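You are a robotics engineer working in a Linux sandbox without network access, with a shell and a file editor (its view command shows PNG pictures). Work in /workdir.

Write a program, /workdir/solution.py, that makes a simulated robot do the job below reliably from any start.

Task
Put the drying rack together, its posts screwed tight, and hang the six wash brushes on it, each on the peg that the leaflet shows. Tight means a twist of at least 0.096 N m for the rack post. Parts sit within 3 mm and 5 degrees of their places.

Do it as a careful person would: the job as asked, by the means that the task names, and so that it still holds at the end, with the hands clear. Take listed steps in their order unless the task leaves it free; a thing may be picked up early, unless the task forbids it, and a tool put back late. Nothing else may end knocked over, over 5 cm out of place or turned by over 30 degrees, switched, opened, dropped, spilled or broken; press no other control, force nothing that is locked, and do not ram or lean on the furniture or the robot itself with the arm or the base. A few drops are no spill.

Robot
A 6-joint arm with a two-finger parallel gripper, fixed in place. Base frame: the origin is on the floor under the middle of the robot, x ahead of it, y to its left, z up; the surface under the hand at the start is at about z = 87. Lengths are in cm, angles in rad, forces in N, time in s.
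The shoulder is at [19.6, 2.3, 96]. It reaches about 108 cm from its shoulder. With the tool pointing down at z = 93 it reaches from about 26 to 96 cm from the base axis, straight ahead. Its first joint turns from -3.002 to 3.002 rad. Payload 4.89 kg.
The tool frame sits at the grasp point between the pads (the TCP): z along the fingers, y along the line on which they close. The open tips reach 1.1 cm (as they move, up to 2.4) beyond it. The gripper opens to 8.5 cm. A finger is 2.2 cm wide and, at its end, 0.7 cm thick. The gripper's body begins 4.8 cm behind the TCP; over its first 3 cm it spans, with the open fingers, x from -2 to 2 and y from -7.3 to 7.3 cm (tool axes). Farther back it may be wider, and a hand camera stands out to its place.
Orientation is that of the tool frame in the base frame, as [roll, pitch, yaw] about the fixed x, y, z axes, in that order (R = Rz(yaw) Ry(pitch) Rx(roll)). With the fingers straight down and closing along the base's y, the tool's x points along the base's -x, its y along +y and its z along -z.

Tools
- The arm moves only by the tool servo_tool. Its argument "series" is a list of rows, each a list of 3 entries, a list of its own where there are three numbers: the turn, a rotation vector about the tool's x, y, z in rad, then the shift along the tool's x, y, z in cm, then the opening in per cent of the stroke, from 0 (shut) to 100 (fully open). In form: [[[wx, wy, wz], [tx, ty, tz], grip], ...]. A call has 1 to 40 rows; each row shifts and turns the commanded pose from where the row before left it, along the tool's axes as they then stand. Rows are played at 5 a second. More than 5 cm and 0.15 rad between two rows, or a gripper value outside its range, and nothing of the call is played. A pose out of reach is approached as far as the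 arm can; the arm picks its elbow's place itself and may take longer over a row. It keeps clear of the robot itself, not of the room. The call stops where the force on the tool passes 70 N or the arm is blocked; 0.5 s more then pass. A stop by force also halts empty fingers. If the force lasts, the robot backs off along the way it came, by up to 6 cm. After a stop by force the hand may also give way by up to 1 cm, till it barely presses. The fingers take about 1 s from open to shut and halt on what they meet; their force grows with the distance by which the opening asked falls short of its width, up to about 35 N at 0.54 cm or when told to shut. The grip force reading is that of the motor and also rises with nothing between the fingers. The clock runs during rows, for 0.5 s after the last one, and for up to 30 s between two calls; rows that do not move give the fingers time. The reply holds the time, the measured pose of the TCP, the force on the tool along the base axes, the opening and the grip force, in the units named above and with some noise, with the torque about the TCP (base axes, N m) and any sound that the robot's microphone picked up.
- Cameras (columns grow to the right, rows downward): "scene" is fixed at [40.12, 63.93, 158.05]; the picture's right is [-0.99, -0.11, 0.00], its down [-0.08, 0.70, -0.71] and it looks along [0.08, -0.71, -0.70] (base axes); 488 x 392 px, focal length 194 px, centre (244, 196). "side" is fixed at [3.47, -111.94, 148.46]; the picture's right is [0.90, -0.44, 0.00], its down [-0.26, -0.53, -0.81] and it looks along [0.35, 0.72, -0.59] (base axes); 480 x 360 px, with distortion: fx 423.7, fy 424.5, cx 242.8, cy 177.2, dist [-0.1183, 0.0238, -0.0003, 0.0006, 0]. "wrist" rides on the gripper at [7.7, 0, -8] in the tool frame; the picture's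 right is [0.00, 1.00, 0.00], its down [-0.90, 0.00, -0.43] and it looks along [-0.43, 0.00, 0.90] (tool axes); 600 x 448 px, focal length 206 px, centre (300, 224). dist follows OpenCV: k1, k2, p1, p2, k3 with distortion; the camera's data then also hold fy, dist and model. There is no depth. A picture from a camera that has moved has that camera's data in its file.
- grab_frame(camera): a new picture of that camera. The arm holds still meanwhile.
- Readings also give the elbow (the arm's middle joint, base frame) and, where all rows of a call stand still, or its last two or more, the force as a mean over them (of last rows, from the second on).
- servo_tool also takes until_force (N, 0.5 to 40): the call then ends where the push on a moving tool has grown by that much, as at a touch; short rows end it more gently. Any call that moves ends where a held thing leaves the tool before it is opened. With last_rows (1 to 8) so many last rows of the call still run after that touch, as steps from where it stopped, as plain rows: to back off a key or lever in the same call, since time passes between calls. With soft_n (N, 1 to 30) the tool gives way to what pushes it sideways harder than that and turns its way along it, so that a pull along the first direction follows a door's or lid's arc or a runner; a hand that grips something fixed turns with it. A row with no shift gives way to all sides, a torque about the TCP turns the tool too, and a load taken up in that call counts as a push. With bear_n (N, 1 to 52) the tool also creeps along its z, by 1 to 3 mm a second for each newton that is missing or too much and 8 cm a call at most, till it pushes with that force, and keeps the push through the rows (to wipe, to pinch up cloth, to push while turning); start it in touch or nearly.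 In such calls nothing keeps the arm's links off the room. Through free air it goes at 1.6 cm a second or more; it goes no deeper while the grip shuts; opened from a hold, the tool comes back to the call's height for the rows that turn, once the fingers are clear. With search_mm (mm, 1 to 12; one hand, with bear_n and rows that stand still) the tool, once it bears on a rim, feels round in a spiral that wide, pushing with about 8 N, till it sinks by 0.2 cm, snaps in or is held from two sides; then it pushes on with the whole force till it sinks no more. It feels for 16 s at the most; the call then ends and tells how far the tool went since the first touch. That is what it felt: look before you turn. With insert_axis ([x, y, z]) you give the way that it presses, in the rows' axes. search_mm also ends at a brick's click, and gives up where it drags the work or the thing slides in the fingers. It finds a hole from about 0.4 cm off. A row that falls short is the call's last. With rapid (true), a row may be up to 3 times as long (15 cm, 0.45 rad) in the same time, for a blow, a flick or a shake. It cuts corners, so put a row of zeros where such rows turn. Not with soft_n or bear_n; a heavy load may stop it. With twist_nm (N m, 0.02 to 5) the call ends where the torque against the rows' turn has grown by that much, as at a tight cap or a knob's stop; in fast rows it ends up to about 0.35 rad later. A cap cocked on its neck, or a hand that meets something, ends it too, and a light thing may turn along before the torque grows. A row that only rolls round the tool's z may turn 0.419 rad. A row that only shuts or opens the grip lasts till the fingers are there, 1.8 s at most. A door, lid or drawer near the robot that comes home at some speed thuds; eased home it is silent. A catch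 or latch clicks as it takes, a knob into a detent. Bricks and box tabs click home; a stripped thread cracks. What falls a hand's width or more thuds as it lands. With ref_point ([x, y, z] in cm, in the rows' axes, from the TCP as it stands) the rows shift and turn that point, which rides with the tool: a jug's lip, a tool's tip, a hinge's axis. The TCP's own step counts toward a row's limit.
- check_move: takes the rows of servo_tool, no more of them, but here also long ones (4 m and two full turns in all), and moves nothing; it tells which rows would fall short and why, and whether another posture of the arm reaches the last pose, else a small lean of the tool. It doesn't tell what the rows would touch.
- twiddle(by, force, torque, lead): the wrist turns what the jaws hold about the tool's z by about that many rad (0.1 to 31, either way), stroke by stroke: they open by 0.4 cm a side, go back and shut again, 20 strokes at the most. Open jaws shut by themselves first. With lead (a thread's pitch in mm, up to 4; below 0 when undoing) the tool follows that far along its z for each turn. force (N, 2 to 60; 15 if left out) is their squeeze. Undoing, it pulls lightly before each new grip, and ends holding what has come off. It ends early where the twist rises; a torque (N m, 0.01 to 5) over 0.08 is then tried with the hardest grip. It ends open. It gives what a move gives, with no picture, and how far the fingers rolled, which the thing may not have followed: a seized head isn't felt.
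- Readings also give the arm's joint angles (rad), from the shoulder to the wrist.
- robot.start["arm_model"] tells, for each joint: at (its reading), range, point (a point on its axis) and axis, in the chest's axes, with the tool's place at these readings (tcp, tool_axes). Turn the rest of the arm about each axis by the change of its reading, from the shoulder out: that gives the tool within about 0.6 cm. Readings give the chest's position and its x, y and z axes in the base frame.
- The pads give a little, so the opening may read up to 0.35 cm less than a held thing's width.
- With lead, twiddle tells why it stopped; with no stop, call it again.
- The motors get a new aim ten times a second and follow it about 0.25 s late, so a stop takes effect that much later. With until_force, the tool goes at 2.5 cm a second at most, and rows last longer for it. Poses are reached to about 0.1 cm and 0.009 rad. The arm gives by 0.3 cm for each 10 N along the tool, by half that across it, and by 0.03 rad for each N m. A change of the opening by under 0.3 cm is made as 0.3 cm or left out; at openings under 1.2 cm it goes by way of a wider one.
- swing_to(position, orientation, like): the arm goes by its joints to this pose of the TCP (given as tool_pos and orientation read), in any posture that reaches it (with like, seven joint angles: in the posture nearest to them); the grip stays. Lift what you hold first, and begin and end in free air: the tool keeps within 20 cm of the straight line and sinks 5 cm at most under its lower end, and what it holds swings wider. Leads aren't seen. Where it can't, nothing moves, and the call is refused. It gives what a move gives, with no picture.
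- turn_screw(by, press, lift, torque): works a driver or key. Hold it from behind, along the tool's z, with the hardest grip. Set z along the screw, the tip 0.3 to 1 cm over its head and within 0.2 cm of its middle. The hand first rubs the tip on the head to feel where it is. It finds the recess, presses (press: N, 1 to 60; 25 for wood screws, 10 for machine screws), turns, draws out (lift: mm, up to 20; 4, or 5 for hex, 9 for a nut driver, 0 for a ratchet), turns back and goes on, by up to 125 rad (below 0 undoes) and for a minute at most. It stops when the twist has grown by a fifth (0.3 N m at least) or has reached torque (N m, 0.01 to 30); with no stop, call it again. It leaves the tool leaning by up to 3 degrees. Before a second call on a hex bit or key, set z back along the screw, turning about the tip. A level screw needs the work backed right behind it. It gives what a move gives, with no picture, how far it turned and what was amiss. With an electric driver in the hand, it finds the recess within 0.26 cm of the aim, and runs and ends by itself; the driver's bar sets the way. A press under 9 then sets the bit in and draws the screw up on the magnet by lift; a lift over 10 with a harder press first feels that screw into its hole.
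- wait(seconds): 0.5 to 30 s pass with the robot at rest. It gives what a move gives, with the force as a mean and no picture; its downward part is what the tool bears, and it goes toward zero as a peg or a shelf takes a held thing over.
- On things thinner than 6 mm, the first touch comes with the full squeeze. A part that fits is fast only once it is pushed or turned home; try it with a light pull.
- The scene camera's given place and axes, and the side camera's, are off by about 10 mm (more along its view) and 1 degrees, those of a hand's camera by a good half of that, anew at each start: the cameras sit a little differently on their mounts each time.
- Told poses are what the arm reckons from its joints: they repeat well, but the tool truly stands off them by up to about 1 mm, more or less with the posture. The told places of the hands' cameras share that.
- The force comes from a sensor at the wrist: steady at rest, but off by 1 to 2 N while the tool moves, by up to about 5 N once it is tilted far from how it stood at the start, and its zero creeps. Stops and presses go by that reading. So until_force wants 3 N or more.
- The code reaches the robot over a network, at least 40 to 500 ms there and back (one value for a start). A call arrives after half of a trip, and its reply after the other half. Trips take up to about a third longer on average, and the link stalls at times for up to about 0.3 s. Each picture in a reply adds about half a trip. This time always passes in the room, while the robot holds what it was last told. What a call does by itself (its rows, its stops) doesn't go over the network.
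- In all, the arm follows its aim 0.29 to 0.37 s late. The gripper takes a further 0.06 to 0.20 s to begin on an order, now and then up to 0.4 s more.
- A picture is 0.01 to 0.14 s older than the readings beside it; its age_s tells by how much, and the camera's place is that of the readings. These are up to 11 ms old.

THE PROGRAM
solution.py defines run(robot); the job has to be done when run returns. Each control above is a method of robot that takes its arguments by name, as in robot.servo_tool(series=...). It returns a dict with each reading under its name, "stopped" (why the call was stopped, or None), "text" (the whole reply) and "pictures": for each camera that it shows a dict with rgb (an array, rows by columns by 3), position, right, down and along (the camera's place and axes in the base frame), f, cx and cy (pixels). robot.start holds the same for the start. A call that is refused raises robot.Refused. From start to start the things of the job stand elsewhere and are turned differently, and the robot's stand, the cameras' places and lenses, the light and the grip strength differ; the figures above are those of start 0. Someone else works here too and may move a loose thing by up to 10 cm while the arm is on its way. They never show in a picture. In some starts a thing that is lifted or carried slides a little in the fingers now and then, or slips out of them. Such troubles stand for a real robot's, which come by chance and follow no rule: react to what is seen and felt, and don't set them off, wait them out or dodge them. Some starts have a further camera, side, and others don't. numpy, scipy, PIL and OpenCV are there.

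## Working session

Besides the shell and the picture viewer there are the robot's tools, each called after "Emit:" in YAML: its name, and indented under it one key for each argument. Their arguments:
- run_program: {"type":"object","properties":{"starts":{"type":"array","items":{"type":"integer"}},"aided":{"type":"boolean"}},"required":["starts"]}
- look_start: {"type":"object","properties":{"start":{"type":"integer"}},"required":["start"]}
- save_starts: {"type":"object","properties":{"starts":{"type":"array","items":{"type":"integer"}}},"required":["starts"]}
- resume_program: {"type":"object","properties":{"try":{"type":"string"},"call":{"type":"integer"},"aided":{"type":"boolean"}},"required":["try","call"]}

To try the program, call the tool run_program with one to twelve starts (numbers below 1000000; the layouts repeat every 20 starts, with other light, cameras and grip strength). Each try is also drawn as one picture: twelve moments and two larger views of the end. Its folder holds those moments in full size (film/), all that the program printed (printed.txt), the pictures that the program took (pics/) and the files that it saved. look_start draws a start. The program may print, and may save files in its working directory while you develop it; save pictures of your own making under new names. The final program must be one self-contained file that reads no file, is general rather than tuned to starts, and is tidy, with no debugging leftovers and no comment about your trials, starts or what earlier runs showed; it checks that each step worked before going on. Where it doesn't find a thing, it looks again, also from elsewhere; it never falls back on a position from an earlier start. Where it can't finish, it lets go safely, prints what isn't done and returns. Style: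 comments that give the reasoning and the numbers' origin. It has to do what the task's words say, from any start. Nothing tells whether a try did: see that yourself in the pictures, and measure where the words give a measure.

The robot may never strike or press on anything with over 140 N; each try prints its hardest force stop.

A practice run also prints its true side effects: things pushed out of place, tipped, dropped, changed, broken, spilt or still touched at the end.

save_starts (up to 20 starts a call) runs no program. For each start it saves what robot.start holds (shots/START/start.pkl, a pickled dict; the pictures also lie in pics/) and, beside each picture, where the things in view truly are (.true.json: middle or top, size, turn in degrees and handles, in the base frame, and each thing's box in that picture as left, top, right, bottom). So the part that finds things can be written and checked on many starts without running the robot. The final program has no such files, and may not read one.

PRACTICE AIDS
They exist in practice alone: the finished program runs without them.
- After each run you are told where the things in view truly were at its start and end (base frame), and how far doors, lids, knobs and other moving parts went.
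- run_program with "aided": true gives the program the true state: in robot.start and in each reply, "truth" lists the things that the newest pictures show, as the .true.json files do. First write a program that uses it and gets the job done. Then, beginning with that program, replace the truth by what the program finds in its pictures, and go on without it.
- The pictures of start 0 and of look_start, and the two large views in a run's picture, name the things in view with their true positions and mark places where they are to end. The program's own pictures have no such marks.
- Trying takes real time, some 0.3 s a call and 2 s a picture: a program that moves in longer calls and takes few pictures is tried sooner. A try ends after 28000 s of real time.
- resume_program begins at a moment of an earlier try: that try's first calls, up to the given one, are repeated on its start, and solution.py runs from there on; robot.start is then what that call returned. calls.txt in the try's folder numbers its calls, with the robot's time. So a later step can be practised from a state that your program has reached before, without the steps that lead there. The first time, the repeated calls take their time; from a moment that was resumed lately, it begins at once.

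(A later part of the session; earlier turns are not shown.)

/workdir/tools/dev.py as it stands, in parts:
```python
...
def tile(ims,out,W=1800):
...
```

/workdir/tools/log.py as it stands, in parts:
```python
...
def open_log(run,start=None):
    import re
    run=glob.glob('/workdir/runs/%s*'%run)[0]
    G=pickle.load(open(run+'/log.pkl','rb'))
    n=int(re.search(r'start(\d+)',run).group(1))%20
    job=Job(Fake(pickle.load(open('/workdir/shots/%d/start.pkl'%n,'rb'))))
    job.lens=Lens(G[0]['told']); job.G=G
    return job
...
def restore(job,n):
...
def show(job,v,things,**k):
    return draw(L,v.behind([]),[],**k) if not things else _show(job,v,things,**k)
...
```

Emit:
run_program:
  starts: [16,7,19,4,14,17]
  aided: true

```text
start 16: the program ran to its end; ended at 2479 s after 756 calls; force stops 0; side effects: none; picture: runs/018_start16/film.png
truly, at the start (base frame, cm): drying rack base middle [58.7, -69.8, 88.6], turned 98.0 degrees; drip dish middle [47.4, -56.9, 87.8], turned -102.0 degrees; drip dish middle [47.6, -73.2, 87.8], turned -80.0 degrees; peg rail middle [37.7, -69.2, 87.8], turned -81.0 degrees; red wash brush middle [41.1, -38.8, 88.5], turned -94.0 degrees; yellow wash brush middle [42.1, -26.5, 88.5], turned -94.0 degrees; green wash brush middle [41.0, -47.0, 88.5], turned -94.0 degrees; blue wash brush middle [42.2, -30.7, 88.5], turned -94.0 degrees; white wash brush middle [41.6, -42.9, 88.5], turned -94.0 degrees; black wash brush middle [42.4, -34.8, 88.5], turned -94.0 degrees; rack post middle [56.2, -41.7, 97.6], turned -95.0 degrees; rack post middle [55.6, -48.1, 97.6], turned -95.0 degrees; brush rest middle [42.4, -36.8, 87.6], turned -94.0 degrees; post holder middle [55.9, -44.9, 88.1], turned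 -95.0 degrees
truly, at the end (base frame, cm): drying rack base middle [47.6, -63.4, 88.6], turned -82.0 degrees; drip dish middle [45.1, -57.9, 89.1], turned 98.0 degrees; drip dish middle [46.7, -69.3, 89.1], turned -82.0 degrees; peg rail middle [48.5, -63.3, 106.6], turned -82.0 degrees; red wash brush middle [45.9, -53.9, 99.5], turned -75.0 degrees; yellow wash brush middle [47.0, -58.2, 99.8], turned -81.0 degrees; green wash brush middle [47.5, -61.5, 100.0], turned -84.0 degrees; blue wash brush middle [46.9, -81.2, 87.3], turned -110.0 degrees; white wash brush middle [46.2, -56.2, 95.4], turned -170.0 degrees; black wash brush middle [49.1, -72.9, 100.6], turned -83.0 degrees; rack post middle [49.0, -55.5, 98.4], turned 99.0 degrees; rack post middle [51.1, -70.6, 98.4], turned 97.0 degrees; post holder middle [55.9, -44.9, 88.1], turned -95.0 degrees; brush rest middle [42.4, -36.8, 87.6], turned -94.0 degrees; dropper middle [50.0, -88.0, 87.7], turned -160.0 degrees; drying rack leaflet middle [77.0, -66.9, 100.3], turned -90.0 degrees
truly, parts that move: art cupboard drawer slides from 0 (shut) to 445 (open) mm: 0 at the start, 0 to 0 on the way, 0 at the end
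where it was
#244 blue brush: the rail is not where it was
#250 blue brush: the rail is not where it was
#262 blue brush: the rail is not where it was
#274 blue brush: the rail is not where it was
#280 blue brush: the rail is not where it was
#286 blue brush: the rail is not where it was
#292 blue brush: the rail is not where it was
#298 blue brush: the rail is not where it was
#304 blue brush: the rail is not where it was
#321 white brush: the rail is not where it was
#327 white brush: the rail is not where it was
#339 white brush: the rail is not where it was
#345 white brush: the rail is not where it was
#351 white brush: the rail is not where it was
#363 white brush: the rail is not where it was
#369 white brush: the rail is not where it was
#381 white brush: the rail is not where it was
#387 white brush: the rail is not where it was
#393 white brush: the rail is not where it was
#430 blue brush: the blue brush is not where it was
#446 blue brush: the rail is not where it was
#460 blue brush: the rail is not where it was
#466 blue brush: the rail is not where it was
#472 blue brush: the rail is not where it was
#478 blue brush: the rail is not where it was
#484 blue brush: the rail is not where it was
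#490 blue brush: the rail is not where it was
#496 blue brush: the rail is not where it was
#502 blue brush: the rail is not where it was
#527 white brush: the white brush has to be taken another way
#541 white brush: the rail is not where it was
#547 white brush: the rail is not where it was
#559 white brush: the rail is not where it was
#565 white brush: the rail is not where it was
#577 white brush: the rail is not where it was
#589 white brush: the rail is not where it was
#595 white brush: the rail is not where it was
#596 white brush: it slipped out of the fingers
#624 white brush: the white brush is nowhere to be seen
#644 blue brush: the rail is not where it was
#650 blue brush: the rail is not where it was
#656 blue brush: the rail is not where it was
#662 blue brush: the rail is not where it was
#668 blue brush: the rail is not where it was
#674 blue brush: the rail is not where it was
#680 blue brush: the rail is not where it was
#692 blue brush: the rail is not where it was
#698 blue brush: the rail is not where it was
#704 blue brush: the rail is not where it was
#718 white brush: the fingers can't get at the white brush
#736 white brush: the fingers can't get at the white brush
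#752 white brush: the white brush is nowhere to be seen
cpu 480

start 7: the program ran to its end; ended at 730 s after 238 calls; force stops 0; side effects: none; picture: runs/018_start7/film.png
truly, at the start (base frame, cm): drying rack base middle [49.3, -67.3, 88.6], turned -91.0 degrees; drip dish middle [36.3, -58.5, 87.8], turned -92.0 degrees; drip dish middle [38.9, -76.2, 87.8], turned -79.0 degrees; peg rail middle [28.8, -64.6, 87.8], turned -88.0 degrees; red wash brush middle [36.6, -39.0, 88.5], turned -87.0 degrees; yellow wash brush middle [36.3, -26.7, 88.5], turned -87.0 degrees; green wash brush middle [37.4, -47.2, 88.5], turned -87.0 degrees; blue wash brush middle [36.9, -30.8, 88.5], turned -87.0 degrees; white wash brush middle [37.6, -43.1, 88.5], turned -87.0 degrees; black wash brush middle [37.4, -34.9, 88.5], turned -87.0 degrees; rack post middle [50.9, -34.5, 97.6], turned -83.0 degrees; rack post middle [51.7, -40.9, 97.6], turned -83.0 degrees; lid middle [62.0, -34.0, 103.7], turned 180.0 degrees; glass storage jar middle [62.0, -34.0, 95.2], turned 180.0 degrees; brush rest middle [37.7, -36.9, 87.6], turned -87.0 degrees; post holder middle [51.3, -37.7, 88.1], turned -83.0 degrees
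truly, at the end (base frame, cm): drying rack base middle [45.2, -64.3, 88.6], turned -91.0 degrees; drip dish middle [43.6, -58.5, 89.1], turned -91.0 degrees; drip dish middle [43.3, -70.0, 89.1], turned -91.0 degrees; peg rail middle [46.1, -64.3, 106.6], turned -91.0 degrees; red wash brush middle [45.2, -54.8, 99.6], turned -92.0 degrees; yellow wash brush middle [45.1, -58.5, 99.8], turned -91.0 degrees; green wash brush middle [44.9, -62.4, 100.0], turned -93.0 degrees; blue wash brush middle [44.8, -66.1, 100.2], turned -91.0 degrees; white wash brush middle [44.9, -69.9, 100.4], turned -91.0 degrees; black wash brush middle [44.7, -73.8, 100.6], turned -91.0 degrees; rack post middle [47.8, -56.7, 98.4], turned 107.0 degrees; rack post middle [47.5, -71.9, 98.4], turned 97.0 degrees; drying rack leaflet middle [66.8, -63.2, 100.3], turned -91.0 degrees; brush rest middle [37.7, -36.9, 87.6], turned -87.0 degrees; lid middle [62.0, -34.0, 103.7], turned 180.0 degrees; post holder middle [51.3, -37.7, 88.1], turned -83.0 degrees
truly, parts that move: art cupboard drawer slides from 0 (shut) to 445 (open) mm: 0 at the start, 0 to 0 on the way, 0 at the end
033  0.055  0.052 -0.004 -0.003] mid [ 43.658 -58.486  89.123]
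      fit rail v[56, 57] s0.64 l0.53 n687 step [-0.023 -0.009  0.037 -0.006 -0.003 -0.006] mid [ 46.012 -64.319 106.612]
      fit red brush v[56, 57] s0.56 l0.76 n528 step [-0.012  0.057 -0.045 -0.05  -0.022 -0.   ] mid [ 45.223 -54.821  99.619]
      fit yellow brush v[56, 57] s0.63 l0.87 n502 step [-0.034  0.065 -0.072 -0.015 -0.026 -0.004] mid [ 45.13  -58.558  99.802]
      fit green brush v[56, 57] s0.58 l0.65 n453 step [-0.084  0.084  0.004 -0.028 -0.006  0.01 ] mid [ 44.906 -62.414  99.948]
      fit blue brush v[56, 57] s0.59 l0.71 n417 step [-0.088  0.077  0.004  0.027 -0.008 -0.007] mid [ 44.885 -66.122 100.121]
      fit white brush v[56, 57] s0.64 l0.80 n425 step [ 0.005  0.026 -0.115  0.018 -0.003 -0.009] mid [ 44.897 -69.939 100.407]
      fit black brush v[56, 57] s0.62 l0.33 n402 step [0.014 0.041 0.141 0.047 0.002 0.01 ] mid [ 44.687 -73.794 100.552]
The rack is built, and the brushes hang on it.
................................................................................................................................................................................................................................................................................................................................................................................................................................................................................................................................................................................................................................................................................................................................................................................................................................................................................................................................................................................................................................................................................................................................................................................................................................................................................................................................................................................................................................................................................................................................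............................

cpu 47

start 19: the program ran to its end; ended at 761 s after 238 calls; force stops 0; side effects: none; picture: runs/018_start19/film.png
truly, at the start (base frame, cm): drying rack base middle [50.1, -58.6, 88.6], turned 91.0 degrees; drip dish middle [37.7, -54.5, 87.8], turned -62.0 degrees; drip dish middle [36.0, -68.5, 87.8], turned -63.0 degrees; peg rail middle [26.5, -64.5, 87.8], turned -92.0 degrees; red wash brush middle [33.2, -36.7, 88.5], turned -84.0 degrees; yellow wash brush middle [32.1, -24.5, 88.5], turned -84.0 degrees; green wash brush middle [34.6, -44.8, 88.5], turned -84.0 degrees; blue wash brush middle [32.9, -28.5, 88.5], turned -84.0 degrees; white wash brush middle [34.5, -40.7, 88.5], turned -84.0 degrees; black wash brush middle [33.8, -32.6, 88.5], turned -84.0 degrees; rack post middle [48.3, -29.7, 97.6], turned -99.0 degrees; rack post middle [47.4, -36.1, 97.6], turned -99.0 degrees; brush rest middle [34.2, -34.6, 87.6], turned -84.0 degrees; post holder middle [47.8, -32.9, 88.1], turned -99.0 degrees; lid middle [62.0, -29.0, 103.7], turned -180.0 degrees; glass storage jar middle [62.0, -29.0, 95.2], turned -180.0 degrees
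truly, at the end (base frame, cm): drying rack base middle [49.5, -58.6, 88.6], turned -89.0 degrees; drip dish middle [47.7, -52.9, 89.1], turned -89.0 degrees; drip dish middle [47.9, -64.5, 89.1], turned -89.0 degrees; peg rail middle [50.4, -58.6, 106.6], turned -89.0 degrees; red wash brush middle [49.1, -49.1, 99.6], turned -89.0 degrees; yellow wash brush middle [49.1, -52.9, 99.8], turned -89.0 degrees; green wash brush middle [49.0, -56.8, 100.0], turned -90.0 degrees; blue wash brush middle [49.2, -60.4, 100.2], turned -89.0 degrees; white wash brush middle [49.4, -64.2, 100.4], turned -89.0 degrees; black wash brush middle [49.3, -68.0, 100.6], turned -89.0 degrees; rack post middle [51.9, -51.0, 98.4], turned 86.0 degrees; rack post middle [52.1, -66.2, 98.4], turned 91.0 degrees; drying rack leaflet middle [67.3, -61.5, 100.3], turned -90.0 degrees; lid middle [62.0, -29.0, 103.7], turned -180.0 degrees; brush rest middle [34.2, -34.6, 87.6], turned -84.0 degrees; post holder middle [47.8, -32.9, 88.1], turned -99.0 degrees
truly, parts that move: art cupboard drawer slides from 0 (shut) to 445 (open) mm: 0 at the start, 0 to 0 on the way, 0 at the end
.133  0.025  0.03   0.019] mid [ 47.596 -52.883  89.311]
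      fit rail v[55, 56] s0.62 l0.65 n732 step [ 0.057  0.142 -0.05   0.008  0.002  0.002] mid [ 50.486 -58.648 106.588]
      fit red brush v[55, 56] s0.65 l0.85 n540 step [-0.04  -0.007 -0.089 -0.05  -0.008 -0.001] mid [ 49.085 -49.119  99.67 ]
      fit yellow brush v[55, 56] s0.74 l0.85 n512 step [-0.079 -0.021 -0.078 -0.004  0.001 -0.001] mid [ 49.113 -52.92   99.834]
      fit green brush v[55, 56] s0.67 l0.82 n428 step [-0.071 -0.005 -0.034  0.015  0.005  0.01 ] mid [ 49.092 -56.772 100.025]
      fit blue brush v[55, 56] s0.72 l0.81 n409 step [-0.056 -0.088 -0.037  0.001  0.003 -0.011] mid [ 49.184 -60.517 100.279]
      fit white brush v[55, 56] s0.70 l0.95 n424 step [-0.021 -0.131 -0.129  0.004  0.006 -0.016] mid [ 49.351 -64.298 100.497]
      fit black brush v[55, 56] s0.71 l0.67 n394 step [-0.012 -0.07  -0.045  0.03   0.007 -0.01 ] mid [ 49.344 -68.096 100.682]
The rack is built, and the brushes hang on it.
..........................................................................................................................................................................................................................................................................................................................................................................................................................................................................................................................................................................................................................................................................................................................................................................................................................................................................................................................................................................................................................................................................................................................................................................................................................................................................................................................................................................................................................................................................................................................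..................................

cpu 49

start 4: the program ran to its end; ended at 777 s after 287 calls; force stops 0; side effects: none; picture: runs/018_start4/film.png
truly, at the start (base frame, cm): drying rack base middle [47.4, -58.2, 88.6], turned -85.0 degrees; drip dish middle [37.1, -51.6, 87.8], turned -91.0 degrees; drip dish middle [36.5, -64.7, 87.8], turned -98.0 degrees; peg rail middle [26.8, -62.0, 87.8], turned -97.0 degrees; red wash brush middle [33.2, -29.7, 88.5], turned -80.0 degrees; yellow wash brush middle [31.3, -17.6, 88.5], turned -80.0 degrees; green wash brush middle [34.9, -37.7, 88.5], turned -80.0 degrees; blue wash brush middle [32.4, -21.5, 88.5], turned -80.0 degrees; white wash brush middle [34.6, -33.6, 88.5], turned -80.0 degrees; black wash brush middle [33.5, -25.5, 88.5], turned -80.0 degrees; rack post middle [50.1, -23.7, 97.6], turned -106.0 degrees; rack post middle [48.4, -29.9, 97.6], turned -106.0 degrees; lid middle [62.0, -24.0, 103.7], turned -180.0 degrees; brush rest middle [34.0, -27.5, 87.6], turned -80.0 degrees; post holder middle [49.3, -26.8, 88.1], turned -106.0 degrees; glass storage jar middle [62.0, -24.0, 95.2], turned -180.0 degrees
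truly, at the end (base frame, cm): drying rack base middle [47.4, -58.3, 88.6], turned -85.0 degrees; drip dish middle [45.2, -52.7, 89.1], turned -85.0 degrees; drip dish middle [46.3, -64.2, 89.1], turned -85.0 degrees; peg rail middle [48.3, -58.3, 106.6], turned -85.0 degrees; red wash brush middle [46.3, -48.9, 99.6], turned -85.0 degrees; yellow wash brush middle [46.7, -52.7, 99.8], turned -85.0 degrees; green wash brush middle [46.9, -56.5, 100.0], turned -86.0 degrees; blue wash brush middle [47.3, -60.3, 100.2], turned -85.0 degrees; white wash brush middle [47.7, -64.0, 100.4], turned -85.0 degrees; black wash brush middle [47.9, -67.8, 100.6], turned -85.0 degrees; rack post middle [49.2, -50.5, 98.4], turned 80.0 degrees; rack post middle [50.6, -65.7, 98.4], turned 76.0 degrees; drying rack leaflet middle [66.4, -57.1, 100.3], turned -92.0 degrees; dropper middle [40.0, -78.0, 87.7], turned -160.0 degrees; lid middle [62.0, -24.0, 103.7], turned -180.0 degrees; brush rest middle [34.0, -27.5, 87.6], turned -80.0 degrees
truly, parts that move: art cupboard drawer slides from 0 (shut) to 445 (open) mm: 0 at the start, 0 to 0 on the way, 0 at the end
rush v[71, 72] s0.63 l0.80 n561 step [-0.019  0.055 -0.21  -0.011 -0.003  0.001] mid [ 46.385 -48.923  99.657]
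      fit yellow brush v[71, 72] s0.68 l0.91 n503 step [-0.036  0.061 -0.232 -0.009  0.002  0.005] mid [ 46.754 -52.729  99.86 ]
      fit green brush v[71, 72] s0.55 l0.70 n425 step [-0.034 -0.002 -0.156 -0.009  0.013  0.005] mid [ 46.956 -56.554 100.036]
      fit blue brush v[71, 72] s0.63 l0.74 n404 step [ 0.014 -0.025 -0.187 -0.005  0.003  0.01 ] mid [ 47.422 -60.368 100.305]
      fit white brush v[71, 72] s0.67 l0.81 n425 step [ 0.012 -0.023 -0.176  0.005  0.003 -0.009] mid [ 47.749 -64.016 100.492]
      fit black brush v[71, 72] s0.63 l0.48 n390 step [ 0.025 -0.02   0.082  0.049  0.005  0.001] mid [ 47.939 -67.844 100.667]
The rack is built, and the brushes hang on it.
............................................................................................................................................................................................................................................................................................................................................................................................................................................................................................................................................................................................................................................................................................................................................................................................................................................................................................................................................................................................................................................................................................................................................................................................................................................................................................................................................................................................................................................................................................................................................................
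#52 right dish: the dish is not where it was
#77 right dish: the dish stopped 0.3 cm over its seat
#187 green brush: it slipped out of the fingers
#222 blue brush: it slipped out of the fingers
cpu 53

start 14: the program ran to its end; ended at 723 s after 245 calls; force stops 0; side effects: none; picture: runs/018_start14/film.png
truly, at the start (base frame, cm): drying rack base middle [47.5, -65.2, 88.6], turned -85.0 degrees; drip dish middle [35.8, -55.7, 87.8], turned -91.0 degrees; drip dish middle [37.2, -68.4, 87.8], turned -90.0 degrees; peg rail middle [28.0, -63.4, 87.8], turned -91.0 degrees; red wash brush middle [31.5, -35.2, 88.5], turned -100.0 degrees; yellow wash brush middle [33.9, -23.2, 88.5], turned -100.0 degrees; green wash brush middle [30.4, -43.4, 88.5], turned -100.0 degrees; blue wash brush middle [33.5, -27.3, 88.5], turned -100.0 degrees; white wash brush middle [31.5, -39.4, 88.5], turned -100.0 degrees; black wash brush middle [33.2, -31.4, 88.5], turned -100.0 degrees; rack post middle [45.0, -37.1, 97.6], turned -90.0 degrees; rack post middle [45.0, -43.5, 97.6], turned -90.0 degrees
truly, at the end (base frame, cm): drying rack base middle [45.6, -63.5, 88.6], turned -85.0 degrees; drip dish middle [43.4, -57.9, 89.1], turned -85.0 degrees; drip dish middle [44.4, -69.4, 89.1], turned -85.0 degrees; peg rail middle [46.6, -63.5, 106.6], turned -85.0 degrees; red wash brush middle [44.9, -54.1, 99.7], turned -84.0 degrees; yellow wash brush middle [44.9, -57.9, 99.8], turned -83.0 degrees; green wash brush middle [45.4, -61.7, 100.0], turned -86.0 degrees; blue wash brush middle [45.7, -65.5, 100.2], turned -86.0 degrees; white wash brush middle [46.0, -69.2, 100.4], turned -84.0 degrees; black wash brush middle [46.5,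 -73.0, 100.6], turned -84.0 degrees; rack post middle [47.4, -55.7, 98.4], turned 103.0 degrees; rack post middle [48.8, -70.9, 98.4], turned 103.0 degrees; post holder middle [45.0, -40.3, 88.1], turned -90.0 degrees; drying rack leaflet middle [67.1, -61.6, 100.3], turned -90.0 degrees; dropper middle [40.0, -83.0, 87.7], turned -160.0 degrees; brush rest middle [33.0, -33.4, 87.6], turned -100.0 degrees
truly, parts that move: art cupboard drawer slides from 0 (shut) to 445 (open) mm: 0 at the start, 0 to 0 on the way, 0 at the end
.035  0.019  0.003  0.003] mid [ 43.374 -57.935  89.135]
      fit rail v[61, 62] s0.73 l0.66 n821 step [-0.068  0.156  0.023  0.01   0.006 -0.001] mid [ 46.621 -63.487 106.594]
      fit red brush v[61, 62] s0.77 l0.85 n553 step [ 0.104  0.031 -0.354  0.007  0.006 -0.029] mid [ 44.877 -54.011  99.68 ]
      fit yellow brush v[61, 62] s0.77 l0.95 n475 step [-0.125  0.154 -0.021  0.012 -0.02   0.   ] mid [ 44.907 -57.866  99.819]
      fit green brush v[61, 62] s0.74 l0.84 n430 step [-0.039  0.109 -0.163 -0.018 -0.006  0.001] mid [ 45.388 -61.671 100.036]
      fit blue brush v[61, 62] s0.78 l0.82 n402 step [ 0.001  0.142 -0.2    0.012  0.002  0.025] mid [ 45.745 -65.526 100.273]
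      fit white brush v[61, 62] s0.78 l0.96 n430 step [-0.024  0.073 -0.122  0.026  0.004 -0.004] mid [ 46.053 -69.239 100.43 ]
      fit black brush v[61, 62] s0.77 l0.63 n398 step [-0.001  0.056 -0.207  0.038  0.009 -0.009] mid [ 46.486 -73.005 100.659]
The rack is built, and the brushes hang on it.
............................................................................................................................................................................................................................................................................................................................................................................................................................................................................................................................................................................................................................................................................................................................................................................................................................................................................................................................................................................................................................................................................................................................................................................................................................................................................................................................................................................................................................................................................................................................................................

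cpu 50

start 17: the program ran to its end; ended at 708 s after 254 calls; force stops 0; side effects: none; picture: runs/018_start17/film.png
truly, at the start (base frame, cm): drying rack base middle [27.0, -67.8, 88.6], turned -144.0 degrees; drip dish middle [27.0, -51.7, 87.8], turned -129.0 degrees; drip dish middle [14.3, -63.9, 87.8], turned -136.0 degrees; peg rail middle [15.1, -50.1, 87.8], turned -140.0 degrees; red wash brush middle [38.8, -36.7, 88.5], turned -133.0 degrees; yellow wash brush middle [47.3, -27.8, 88.5], turned -133.0 degrees; green wash brush middle [33.5, -43.0, 88.5], turned -133.0 degrees; blue wash brush middle [44.8, -31.0, 88.5], turned -133.0 degrees; white wash brush middle [36.6, -40.2, 88.5], turned -133.0 degrees; black wash brush middle [42.3, -34.3, 88.5], turned -133.0 degrees; rack post middle [47.9, -46.6, 97.6], turned -122.0 degrees; rack post middle [44.5, -52.0, 97.6], turned -122.0 degrees; lid middle [62.2, -53.7, 103.7], turned 135.0 degrees; brush rest middle [41.1, -36.0, 87.6], turned -133.0 degrees; post holder middle [46.2, -49.3, 88.1], turned -122.0 degrees; glass storage jar middle [62.2, -53.7, 95.2], turned 135.0 degrees
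truly, at the end (base frame, cm): drying rack base middle [27.0, -67.9, 88.6], turned -144.0 degrees; drip dish middle [30.7, -63.1, 89.1], turned -144.0 degrees; drip dish middle [21.2, -69.9, 89.1], turned -144.0 degrees; peg rail middle [27.5, -68.7, 106.6], turned -144.0 degrees; red wash brush middle [34.6, -62.4, 99.6], turned -144.0 degrees; yellow wash brush middle [31.7, -64.8, 99.8], turned -143.0 degrees; green wash brush middle [28.5, -66.8, 100.0], turned -144.0 degrees; blue wash brush middle [25.3, -69.0, 100.2], turned -145.0 degrees; white wash brush middle [22.2, -71.2, 100.4], turned -145.0 degrees; black wash brush middle [19.1, -73.4, 100.6], turned -143.0 degrees; rack post middle [34.6, -65.4, 98.4], turned 13.0 degrees; rack post middle [22.3, -74.3, 98.4], turned 7.0 degrees; drying rack leaflet middle [43.7, -78.4, 100.3], turned -134.0 degrees; post holder middle [46.2, -49.4, 88.1], turned -122.0 degrees; dropper middle [8.5, -76.4, 87.7], turned 155.0 degrees; lid middle [62.2, -53.7, 103.7], turned 135.0 degrees
truly, parts that move: art cupboard drawer slides from 0 (shut) to 445 (open) mm: 0 at the start, 0 to 0 on the way, 0 at the end
.02   0.022 -0.009 -0.006] mid [ 27.483 -68.503 106.657]
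      fit red brush v[66, 67] s0.53 l0.87 n544 step [ 0.002 -0.035 -0.092 -0.014 -0.033  0.005] mid [ 34.676 -62.243  99.726]
      fit yellow brush v[66, 67] s0.58 l0.91 n484 step [-0.077  0.022 -0.491 -0.     0.01   0.001] mid [ 31.772 -64.7    99.878]
      fit green brush v[66, 67] s0.59 l0.78 n424 step [-0.173  0.056 -0.324  0.028 -0.01   0.008] mid [ 28.578 -66.813  99.962]
      fit blue brush v[66, 67] s0.52 l0.78 n400 step [-0.142 -0.01  -0.304 -0.016 -0.002 -0.006] mid [ 25.429 -68.94  100.207]
      fit white brush v[66, 67] s0.60 l0.95 n426 step [-0.066 -0.032 -0.19   0.035 -0.002  0.009] mid [ 22.21  -71.108 100.471]
      fit black brush v[66, 67] s0.61 l0.43 n396 step [ 0.027  0.026  0.033  0.059 -0.01   0.022] mid [ 19.122 -73.275 100.653]
The rack is built, and the brushes hang on it.
............................................................................................................................................................................................................................................................................................................................................................................................................................................................................................................................................................................................................................................................................................................................................................................................................................................................................................................................................................................................................................................................................................................................................................................................................................................................................................................................................................................................................................................................................................................................................................
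#62 right dish: the dish stopped 0.5 cm over its seat
#230 black brush: the arm did not get through: it fell 1.0 cm short
cpu 48
```

View /workdir/runs/018_start16/film.png

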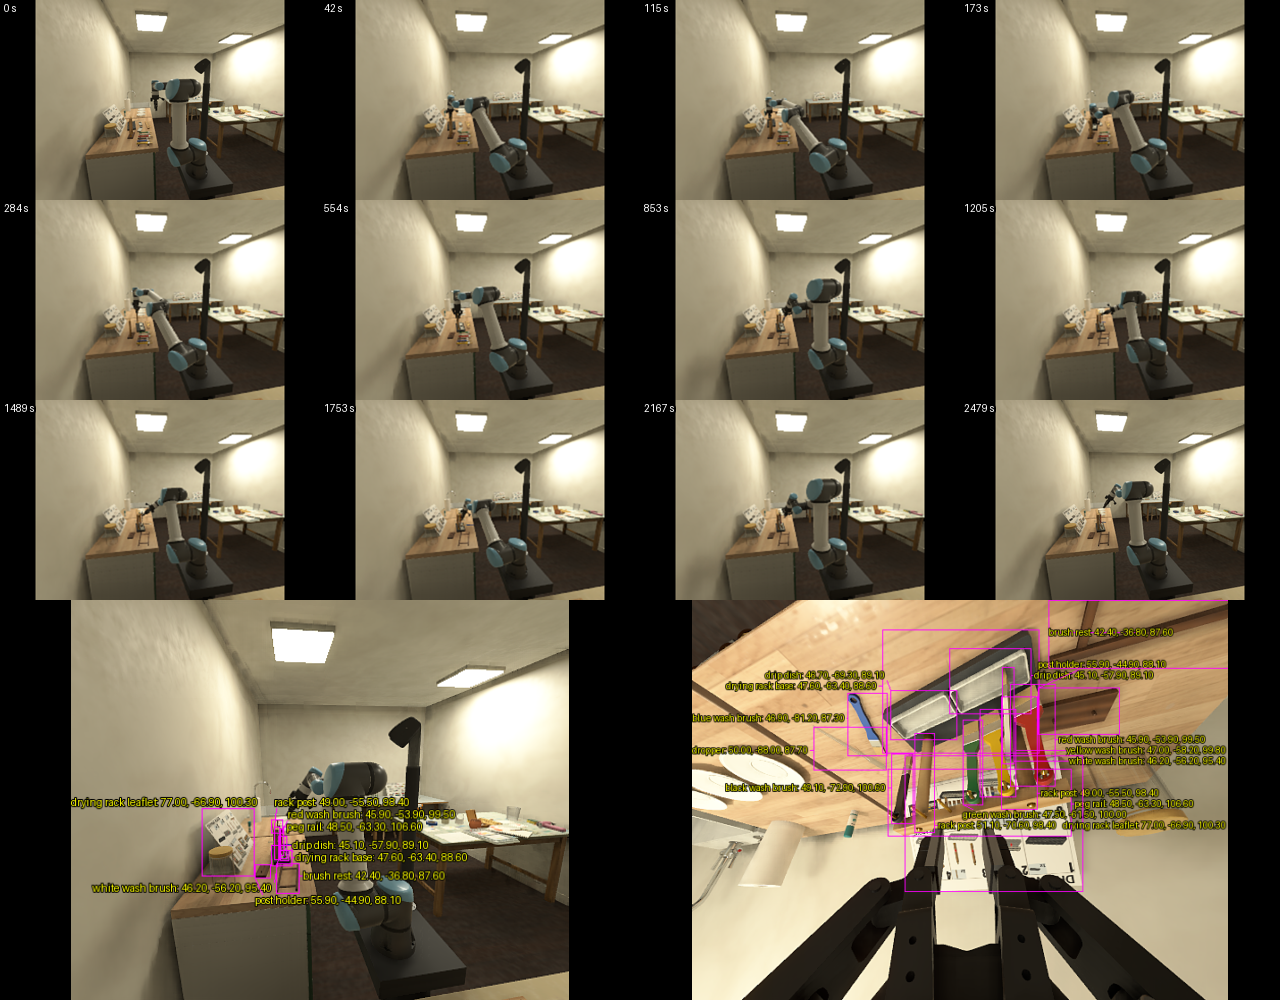

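```bash
cd /workdir && grep -n "^==\|^[a-z]" runs/018_start16/printed.txt | head -40; awk '/== green brush/,/#250 /' runs/018_start16/printed.txt | cut -c1-190 | head -90
```

```text
1:== find the desk #0 cpu 0
37:== survey #24 cpu 10
56:== turn the base #30 cpu 31
74:== left dish #44 cpu 37
104:== right dish #59 cpu 38
132:right dish: the dish is not seen in its place
158:== draw the base near #80 cpu 40
173:== right post #91 cpu 44
210:== left post #112 cpu 45
246:== rail #132 cpu 46
289:== red brush #153 cpu 47
299:red brush: it slipped out of the fingers
355:== yellow brush #187 cpu 50
390:== green brush #204 cpu 52
427:== blue brush #223 cpu 53
443:blue brush: the rail is not where it was
476:blue brush: the rail is not where it was
496:blue brush: the rail is not where it was
529:blue brush: the rail is not where it was
561:blue brush: the rail is not where it was
581:blue brush: the rail is not where it was
601:blue brush: the rail is not where it was
621:blue brush: the rail is not where it was
641:blue brush: the rail is not where it was
661:blue brush: the rail is not where it was
662:== let go #304 cpu 115
668:== white brush #309 cpu 116
696:white brush: the rail is not where it was
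716:white brush: the rail is not where it was
748:white brush: the rail is not where it was
768:white brush: the rail is not where it was
788:white brush: the rail is not where it was
821:white brush: the rail is not where it was
841:white brush: the rail is not where it was
873:white brush: the rail is not where it was
893:white brush: the rail is not where it was
913:white brush: the rail is not where it was
914:== let go #393 cpu 195
918:== black brush #396 cpu 195
972:== inspect #418 cpu 204
== green brush #204 cpu 52
    #205 servo t739 30  [40.22, -46.78, 95.64] F [0.3, -0.8, -0.3] w 2.76  
    #206 view 50
      fit green brush v[50] s0.61 l0.96 n203 step [-0.072 -0.02  -0.    -0.     0.     0.001] mid [ 40.882 -46.931  88.52 ]
    #207 servo t741 2  [40.39, -46.96, 94.73] F [-0.3, -0.6, 0.4] w 2.76  
    #208 servo t744 10 {'until_force': 6.0} [41.82, -46.96, 91.01] F [-0.3, -0.4, -0.6] w 2.76  
    #209 servo t746 2  [41.81, -46.96, 91.02] F [-0.1, -0.5, -0.5] w 1.36  
    #210 servo t748 4  [41.83, -46.99, 92.95] F [-0.7, 0.4, -1.2] w 1.36  
    #211 servo t752 15  [35.28, -63.95, 92.47] F [0.5, -0.6, -0.8] w 1.36  
    #212 servo t760 30  [41.01, -62.43, 101.32] F [2.8, -0.3, 1.4] w 1.36  
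    #213 view 51
      fit green brush v[51] s0.71 l0.31 n96 step [ 0.08   0.053 -0.042 -0.001  0.005  0.005] mid [ 43.482 -62.114 100.427]
      fit green brush v[51] s0.76 l0.31 n95 step [ 0.092  0.055 -0.253 -0.002  0.047  0.008] mid [ 43.436 -62.134 100.447]
      fit green brush v[51] s0.75 l0.31 n95 step [ 0.074  0.056 -0.173 -0.002  0.037  0.008] mid [ 43.419 -62.136 100.426]
      fit green brush v[51] s0.76 l0.31 n95 step [ 0.092  0.055 -0.261 -0.002  0.048  0.008] mid [ 43.437 -62.135 100.447]
      fit rail v[51] s0.56 l0.44 n258 step [-0.042  0.115  0.007  0.011 -0.002  0.001] mid [ 48.818 -63.395 106.462]
    #214 servo t762 2  [42.22, -62.3, 101.1] F [2.5, -0.2, 1.6] w 1.36  
    #215 view 52
      fit green brush v[52] s0.71 l0.30 n95 step [-0.007  0.004 -0.041 -0.001  0.004  0.002] mid [ 44.718 -61.987 100.227]
      fit green brush v[52] s0.75 l0.30 n96 step [-0.01   0.005 -0.09  -0.001  0.026  0.004] mid [ 44.63  -62.007 100.227]
      fit green brush v[52] s0.72 l0.30 n96 step [ 0.016  0.006 -0.213 -0.001  0.024  0.005] mid [ 44.765 -61.993 100.251]
      fit green brush v[52] s0.74 l0.30 n96 step [ 0.003  0.006 -0.15  -0.     0.034  0.004] mid [ 44.643 -62.007 100.241]
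      fit rail v[52] s0.58 l0.33 n265 step [ 0.137  0.161  0.049  0.02  -0.     0.002] mid [ 48.98  -63.515 106.478]
    #216 servo t764 2  [42.5, -62.46, 100.99] F [1.9, 0.2, 1.3] w 1.36  
      offset [ 0.055 -2.559 -0.031]
    #217 servo t765 2  [42.51, -62.34, 101.1] F [2.5, 0.1, 1.1] w 1.36  
      offset [-0.059 -2.538  0.081]
    #218 servo t767 2  [42.61, -62.36, 100.97] F [2.8, -0.4, 1.2] w 1.36  
      offset [-0.026 -2.443 -0.05 ]
    #219 servo t771 14 {'until_force': 3.0} [45.09, -62.06, 101.0] F [1.8, -0.5, 2.3] w 1.36  
      offset [-0.009  0.055 -0.041]
    #220 servo t773 4  [45.1, -62.05, 100.8] F [1.9, -0.5, 2.5] w 1.36  
    #221 servo t774 2  [45.1, -62.05, 100.79] F [2.3, -0.8, 2.1] w 2.64  
    #222 servo t777 6  [40.52, -62.61, 98.96] F [3.9, 0.3, 2.1] w 2.68  
    #223 view 53
      fit rail v[53] s0.52 l0.05 n302 step [-0.093 -0.124  0.041  0.021  0.004 -0.008] mid [ 48.828 -63.432 106.485]
      fit green brush v[53] s0.78 l0.66 n201 step [ 0.073 -0.067 -0.19   0.02   0.036 -0.031] mid [ 47.477 -61.512 100.014]
== blue brush #223 cpu 53
    #224 servo t787 40  [48.49, -30.85, 101.2] F [-0.8, 0.9, -1.1] w 2.64  
    #225 servo t788 3  [46.36, -30.74, 95.6] F [-0.2, 1.0, -0.9] w 2.64  
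    #226 view 54
      fit blue brush v[54] s0.76 l0.93 n227 step [ 0.014 -0.115  0.    -0.     0.     0.002] mid [ 42.267 -30.6    88.52 ]
    #227 servo t791 3  [46.06, -30.86, 94.61] F [-0.3, 0.2, -1.2] w 2.64  
    #228 servo t794 9 {'until_force': 6.0} [44.71, -30.76, 90.85] F [-1.3, 1.1, -0.6] w 2.64  
    #229 servo t796 2  [44.71, -30.76, 90.85] F [-0.6, 1.4, -0.4] w 1.36  
    #230 servo t798 4  [44.7, -30.75, 92.87] F [-0.4, 1.0, -1.7] w 1.36  
    #231 servo t806 34  [41.99, -66.16, 102.67] F [2.3, -0.2, 0.5] w 1.36  
    #232 view 55
      fit blue brush v[55] s0.72 l0.38 n159 step [-0.006  0.027  0.056  0.002  0.003  0.004] mid [ 44.294 -65.853 100.284]
      fit blue brush v[55] s0.74 l0.39 n159 step [-0.108  0.012  0.274 -0.001 -0.033  0.003] mid [ 44.297 -65.861 100.185]
      fit blue brush v[55] s0.69 l0.39 n158 step [-0.077  0.01   0.23   0.001 -0.024  0.003] mid [ 44.287 -65.863 100.215]
      fit blue brush v[55] s0.75 l0.39 n159 step [-0.106  0.012  0.272 -0.001 -0.032  0.004] mid [ 44.297 -65.862 100.187]
      fit rail v[55] s0.48 l0.00 n89 step [-0.038 -0.014  0.1    0.004 -0.015  0.003] mid [ 48.803 -63.391 106.579]
blue brush: the rail is not where it was
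    #233 servo t813 29  [40.16, -50.95, 107.32] F [-0.9, -0.4, -1.2] w 1.36  
    #234 view 56
    #235 servo t817 8  [39.7, -50.96, 107.14] F [-1.0, 1.3, -0.8] w 1.36  
    #236 view 57
      fit base v[56, 57] s0.51 l0.54 n720 step [ 0.061  0.06   0.    -0.     0.     0.003] mid [ 47.672 -63.317  88.57 ]
      fit base v[56, 57] s0.51 l0.54 n719 step [ 0.065  0.052  0.    -0.     0.     0.001] mid [ 47.664 -63.322  88.57 ]
      spot base cpu 3.5 [[ 47.7 -63.3  87. ] s0.51 l0.54 n718] [[ 47.4 -62.4  87. ] s0.35 l0.68 n894] [[ 46.9 -61.7  88.3] s0.27 l0.51 n1067]
      fit base v[56, 57, 56, 57] s0.50 l0.54 n1438 step [-0.004  0.003 -0.    -0.    -0.     0.002] mid [ 47.672 -63.315  88.57 ]
      fit base v[56, 57] s0.51 l0.54 n718 step [ 0.004 -0.001 -0.    -0.     0.    -0.001] mid [ 47.671 -63.319  88.57 ]
      fit base v[56, 57, 56, 57] s0.50 l0.54 n1436 step [ 0.002 -0.001 -0.    -0.     0.    -0.001] mid [ 47.671 -63.319  88.57 ]
      fit base v[56, 57] s0.51 l0.54 n718 step [ 0.001 -0.    -0.    -0.     0.    -0.   ] mid [ 47.671 -63.32   88.57 ]
    #237 servo t826 12  [46.07, -63.51, 117.09] F [-0.8, 0.9, -1.2] w 1.36  
    #238 view 58
    #239 servo t829 8  [47.97, -44.73, 117.65] F [-0.1, 0.5, -1.7] w 1.36  
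    #240 view 59
    #241 servo t833 10  [50.89, -53.07, 117.67] F [-1.0, 0.9, -1.0] w 1.36  
    #242 view 60
      fit base v[58, 59, 60] s0.57 l0.73 n948 step [ 0.001 -0.08  -0.    -0.    -0.    -0.001] mid [ 47.593 -63.329  88.57 ]
      fit base v[58, 59, 60] s0.57 l0.73 n948 step [ 0.003 -0.08  -0.    -0.    -0.    -0.001] mid [ 47.594 -63.331  88.57 ]
      spot base cpu 4.7 [[ 47.6 -63.3  87. ] s0.57 l0.73 n950] [[ 47.6 -63.3  88.3] s0.35 l0.68 n1370] [[ 26.3 -37.8  88.3] s0.28 l0.50 n544]
      fit base v[58, 59, 60, 58, 59, 60] s0.57 l0.73 n1894 step [ 0.  0. -0. -0. -0. -0.] mid [ 47.593 -63.329  88.57 ]
      fit base v[58, 59, 60] s0.57 l0.73 n947 step [ 0.001  0.    -0.    -0.    -0.     0.   ] mid [ 47.593 -63.33   88.57 ]
      fit holder v[58, 59, 60] s0.65 l0.62 n228 step [-0.023  0.002 -0.    -0.     0.    -0.   ] mid [ 55.828 -44.835  88.12 ]
      fit white brush v[58, 59, 60] s0.56 l0.71 n557 step [ 0.02  -0.013  0.     0.    -0.    -0.001] mid [ 41.667 -42.841  88.52 ]
      fit black brush v[58, 59, 60] s0.69 l0.89 n382 step [ 0.006 -0.024 -0.    -0.     0.     0.   ] mid [ 42.379 -34.707  88.52 ]
    #243 servo t845 21  [42.1, -66.16, 102.68] F [1.7, -0.5, 0.9] w 1.36  
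    #244 view 61
      fit blue brush v[61] s0.66 l0.37 n159 step [-0.169 -0.014  0.12   0.    -0.024  0.   ] mid [ 44.441 -65.866 100.133]
      fit blue brush v[61] s0.67 l0.38 n159 step [-0.279 -0.01   0.267 -0.    -0.056  0.   ] mid [ 44.492 -65.857 100.032]
      fit blue brush v[61] s0.69 l0.37 n159 step [-0.182  0.006  0.057  0.    -0.023  0.002] mid [ 44.497 -65.848 100.121]
      fit blue brush v[61] s0.68 l0.38 n159 step [-0.303 -0.009  0.303 -0.001 -0.062  0.001] mid [ 44.493 -65.858 100.01 ]
      fit rail v[61] s0.50 l0.00 n85 step [-0.085 -0.007  0.089  0.002 -0.018  0.006] mid [ 48.795 -63.406 106.57 ]
blue brush: the rail is not where it was
    #245 servo t853 29  [40.11, -51.01, 107.38] F [-1.3, -0.1, -1.8] w 1.36  
    #246 view 62
    #247 servo t856 8  [39.65, -51.0, 107.23] F [0.0, -0.5, -1.3] w 1.36  
```

```bash
cd /workdir/tools && cat dev.py | head -60; cat > t30.py <<'E'
from log import *
job=open_log(sys.argv[1]); ims=[]
for n in map(int,sys.argv[2:]):
    v=restore(job,n)
    th=[job.rail]+([job.held] if job.held else [])
    ims.append(show(job,v,th,k=2,crop=False))
tile(ims,2) if 0 else None
h=ims[0].shape[0]
while len(ims)%2: ims.append(ims[0]*0)
cv2.imwrite('/workdir/my/s.png',cv2.resize(np.vstack([np.hstack(ims[i:i+2]) for i in range(0,len(ims),2)]),None,fx=.75,fy=.75,interpolation=cv2.INTER_AREA))
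E
python3 t30.py 018_start16 51 55 61 53
```

```text
import pickle,cv2,numpy as np,sys,glob
np.set_printoptions(precision=3,suppress=True,linewidth=200)
def load(*names):
    g={}
    exec(compile(''.join(open(f'/workdir/src/{n}.py').read() for n in names),'lib','exec'),g)
    return g
def old_views(L,run,mode='mix'):
    S=[s for s in pickle.load(open(run+'/shots.pkl','rb'))]
    W=[s for s in S if s['pic']['rgb'].shape[1]==600]
    M=[np.linalg.inv(L['pose'](s['p'],s['R']))@L['told_camera'](s['pic']) for s in W]
    st=np.array([L['step_between'](M[0],m) for m in M])
    lens=L['Lens'](M[0]@L['nudge'](np.median(st,0))); lens.mount[:3,3]=[7.7,0,-8]
    V=[]
    for s in S:
        H=L['pose'](s['p'],s['R']); C=L['told_camera'](s['pic'])@np.linalg.inv(lens.mount)
        if mode=='mix': H[:3,:3]=C[:3,:3]
        if mode=='cam': H=C; H[:3,3]-=[-0.012,0.081,-0.01]
        v=L['View'](s['pic'],H,8.5 if s['gw'] is None else s['gw'],lens) if s['pic']['rgb'].shape[1]==600 else None
        if v: v.tag=s['tag']
        V.append(v)
    return V,lens,st
def draw(L,view,items,k=3,crop=True,pad=15,mask=False,label=None,gamma=1):
    im=cv2.resize(np.clip(255*(view.rgb[:,:,::-1]/255)**gamma,0,255).astype(np.uint8),None,fx=k,fy=k,interpolation=cv2.INTER_CUBIC)
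    allp=[]
    for e,T in items:
        t=L['Trace'](e,T,view,3)
        if not t.count: continue
        o,s=t.nearest(0.7); allp.append(t.uv)
        for p,oo,ss in zip(t.uv,o,s):
            good=abs(oo)<0.6 and ss>0.3
            cv2.circle(im,tuple(np.rint(((p+0.5)*k-0.5)*8).astype(int)),6,(0,255,0) if good else (255,0,255),-1,cv2.LINE_AA,3)
    if mask:
        m=cv2.resize(view.free(),None,fx=k,fy=k,interpolation=cv2.INTER_NEAREST)
        im[cv2.morphologyEx(m,cv2.MORPH_GRADIENT,np.ones((2,2),np.uint8))>0]=(255,255,0)
    if crop and allp:
        p=np.vstack(allp); a=np.maximum(p.min(0)-pad,0).astype(int)*k; b=(p.max(0)+pad).astype(int)*k
        im=im[a[1]:b[1],a[0]:b[0]].copy()
    if label: cv2.putText(im,label,(5,18),0,.55,(0,255,255),2)
    return im
def tile(ims,out,W=1800):
    rows=[[]];w=0
    for i in ims:
        if w+i.shape[1]>W and rows[-1]: rows.append([]);w=0
        rows[-1].append(i[:,:W]);w+=i.shape[1]
    R=[]
    for r in rows:
        H=max(i.shape[0] for i in r); r=np.hstack([cv2.copyMakeBorder(i,0,H-i.shape[0],0,0,0) for i in r]); R.append(r)
    W=max(r.shape[1] for r in R)
    cv2.imwrite(out,np.vstack([cv2.copyMakeBorder(r,0,2,0,W-r.shape[1],0) for r in R]))
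```

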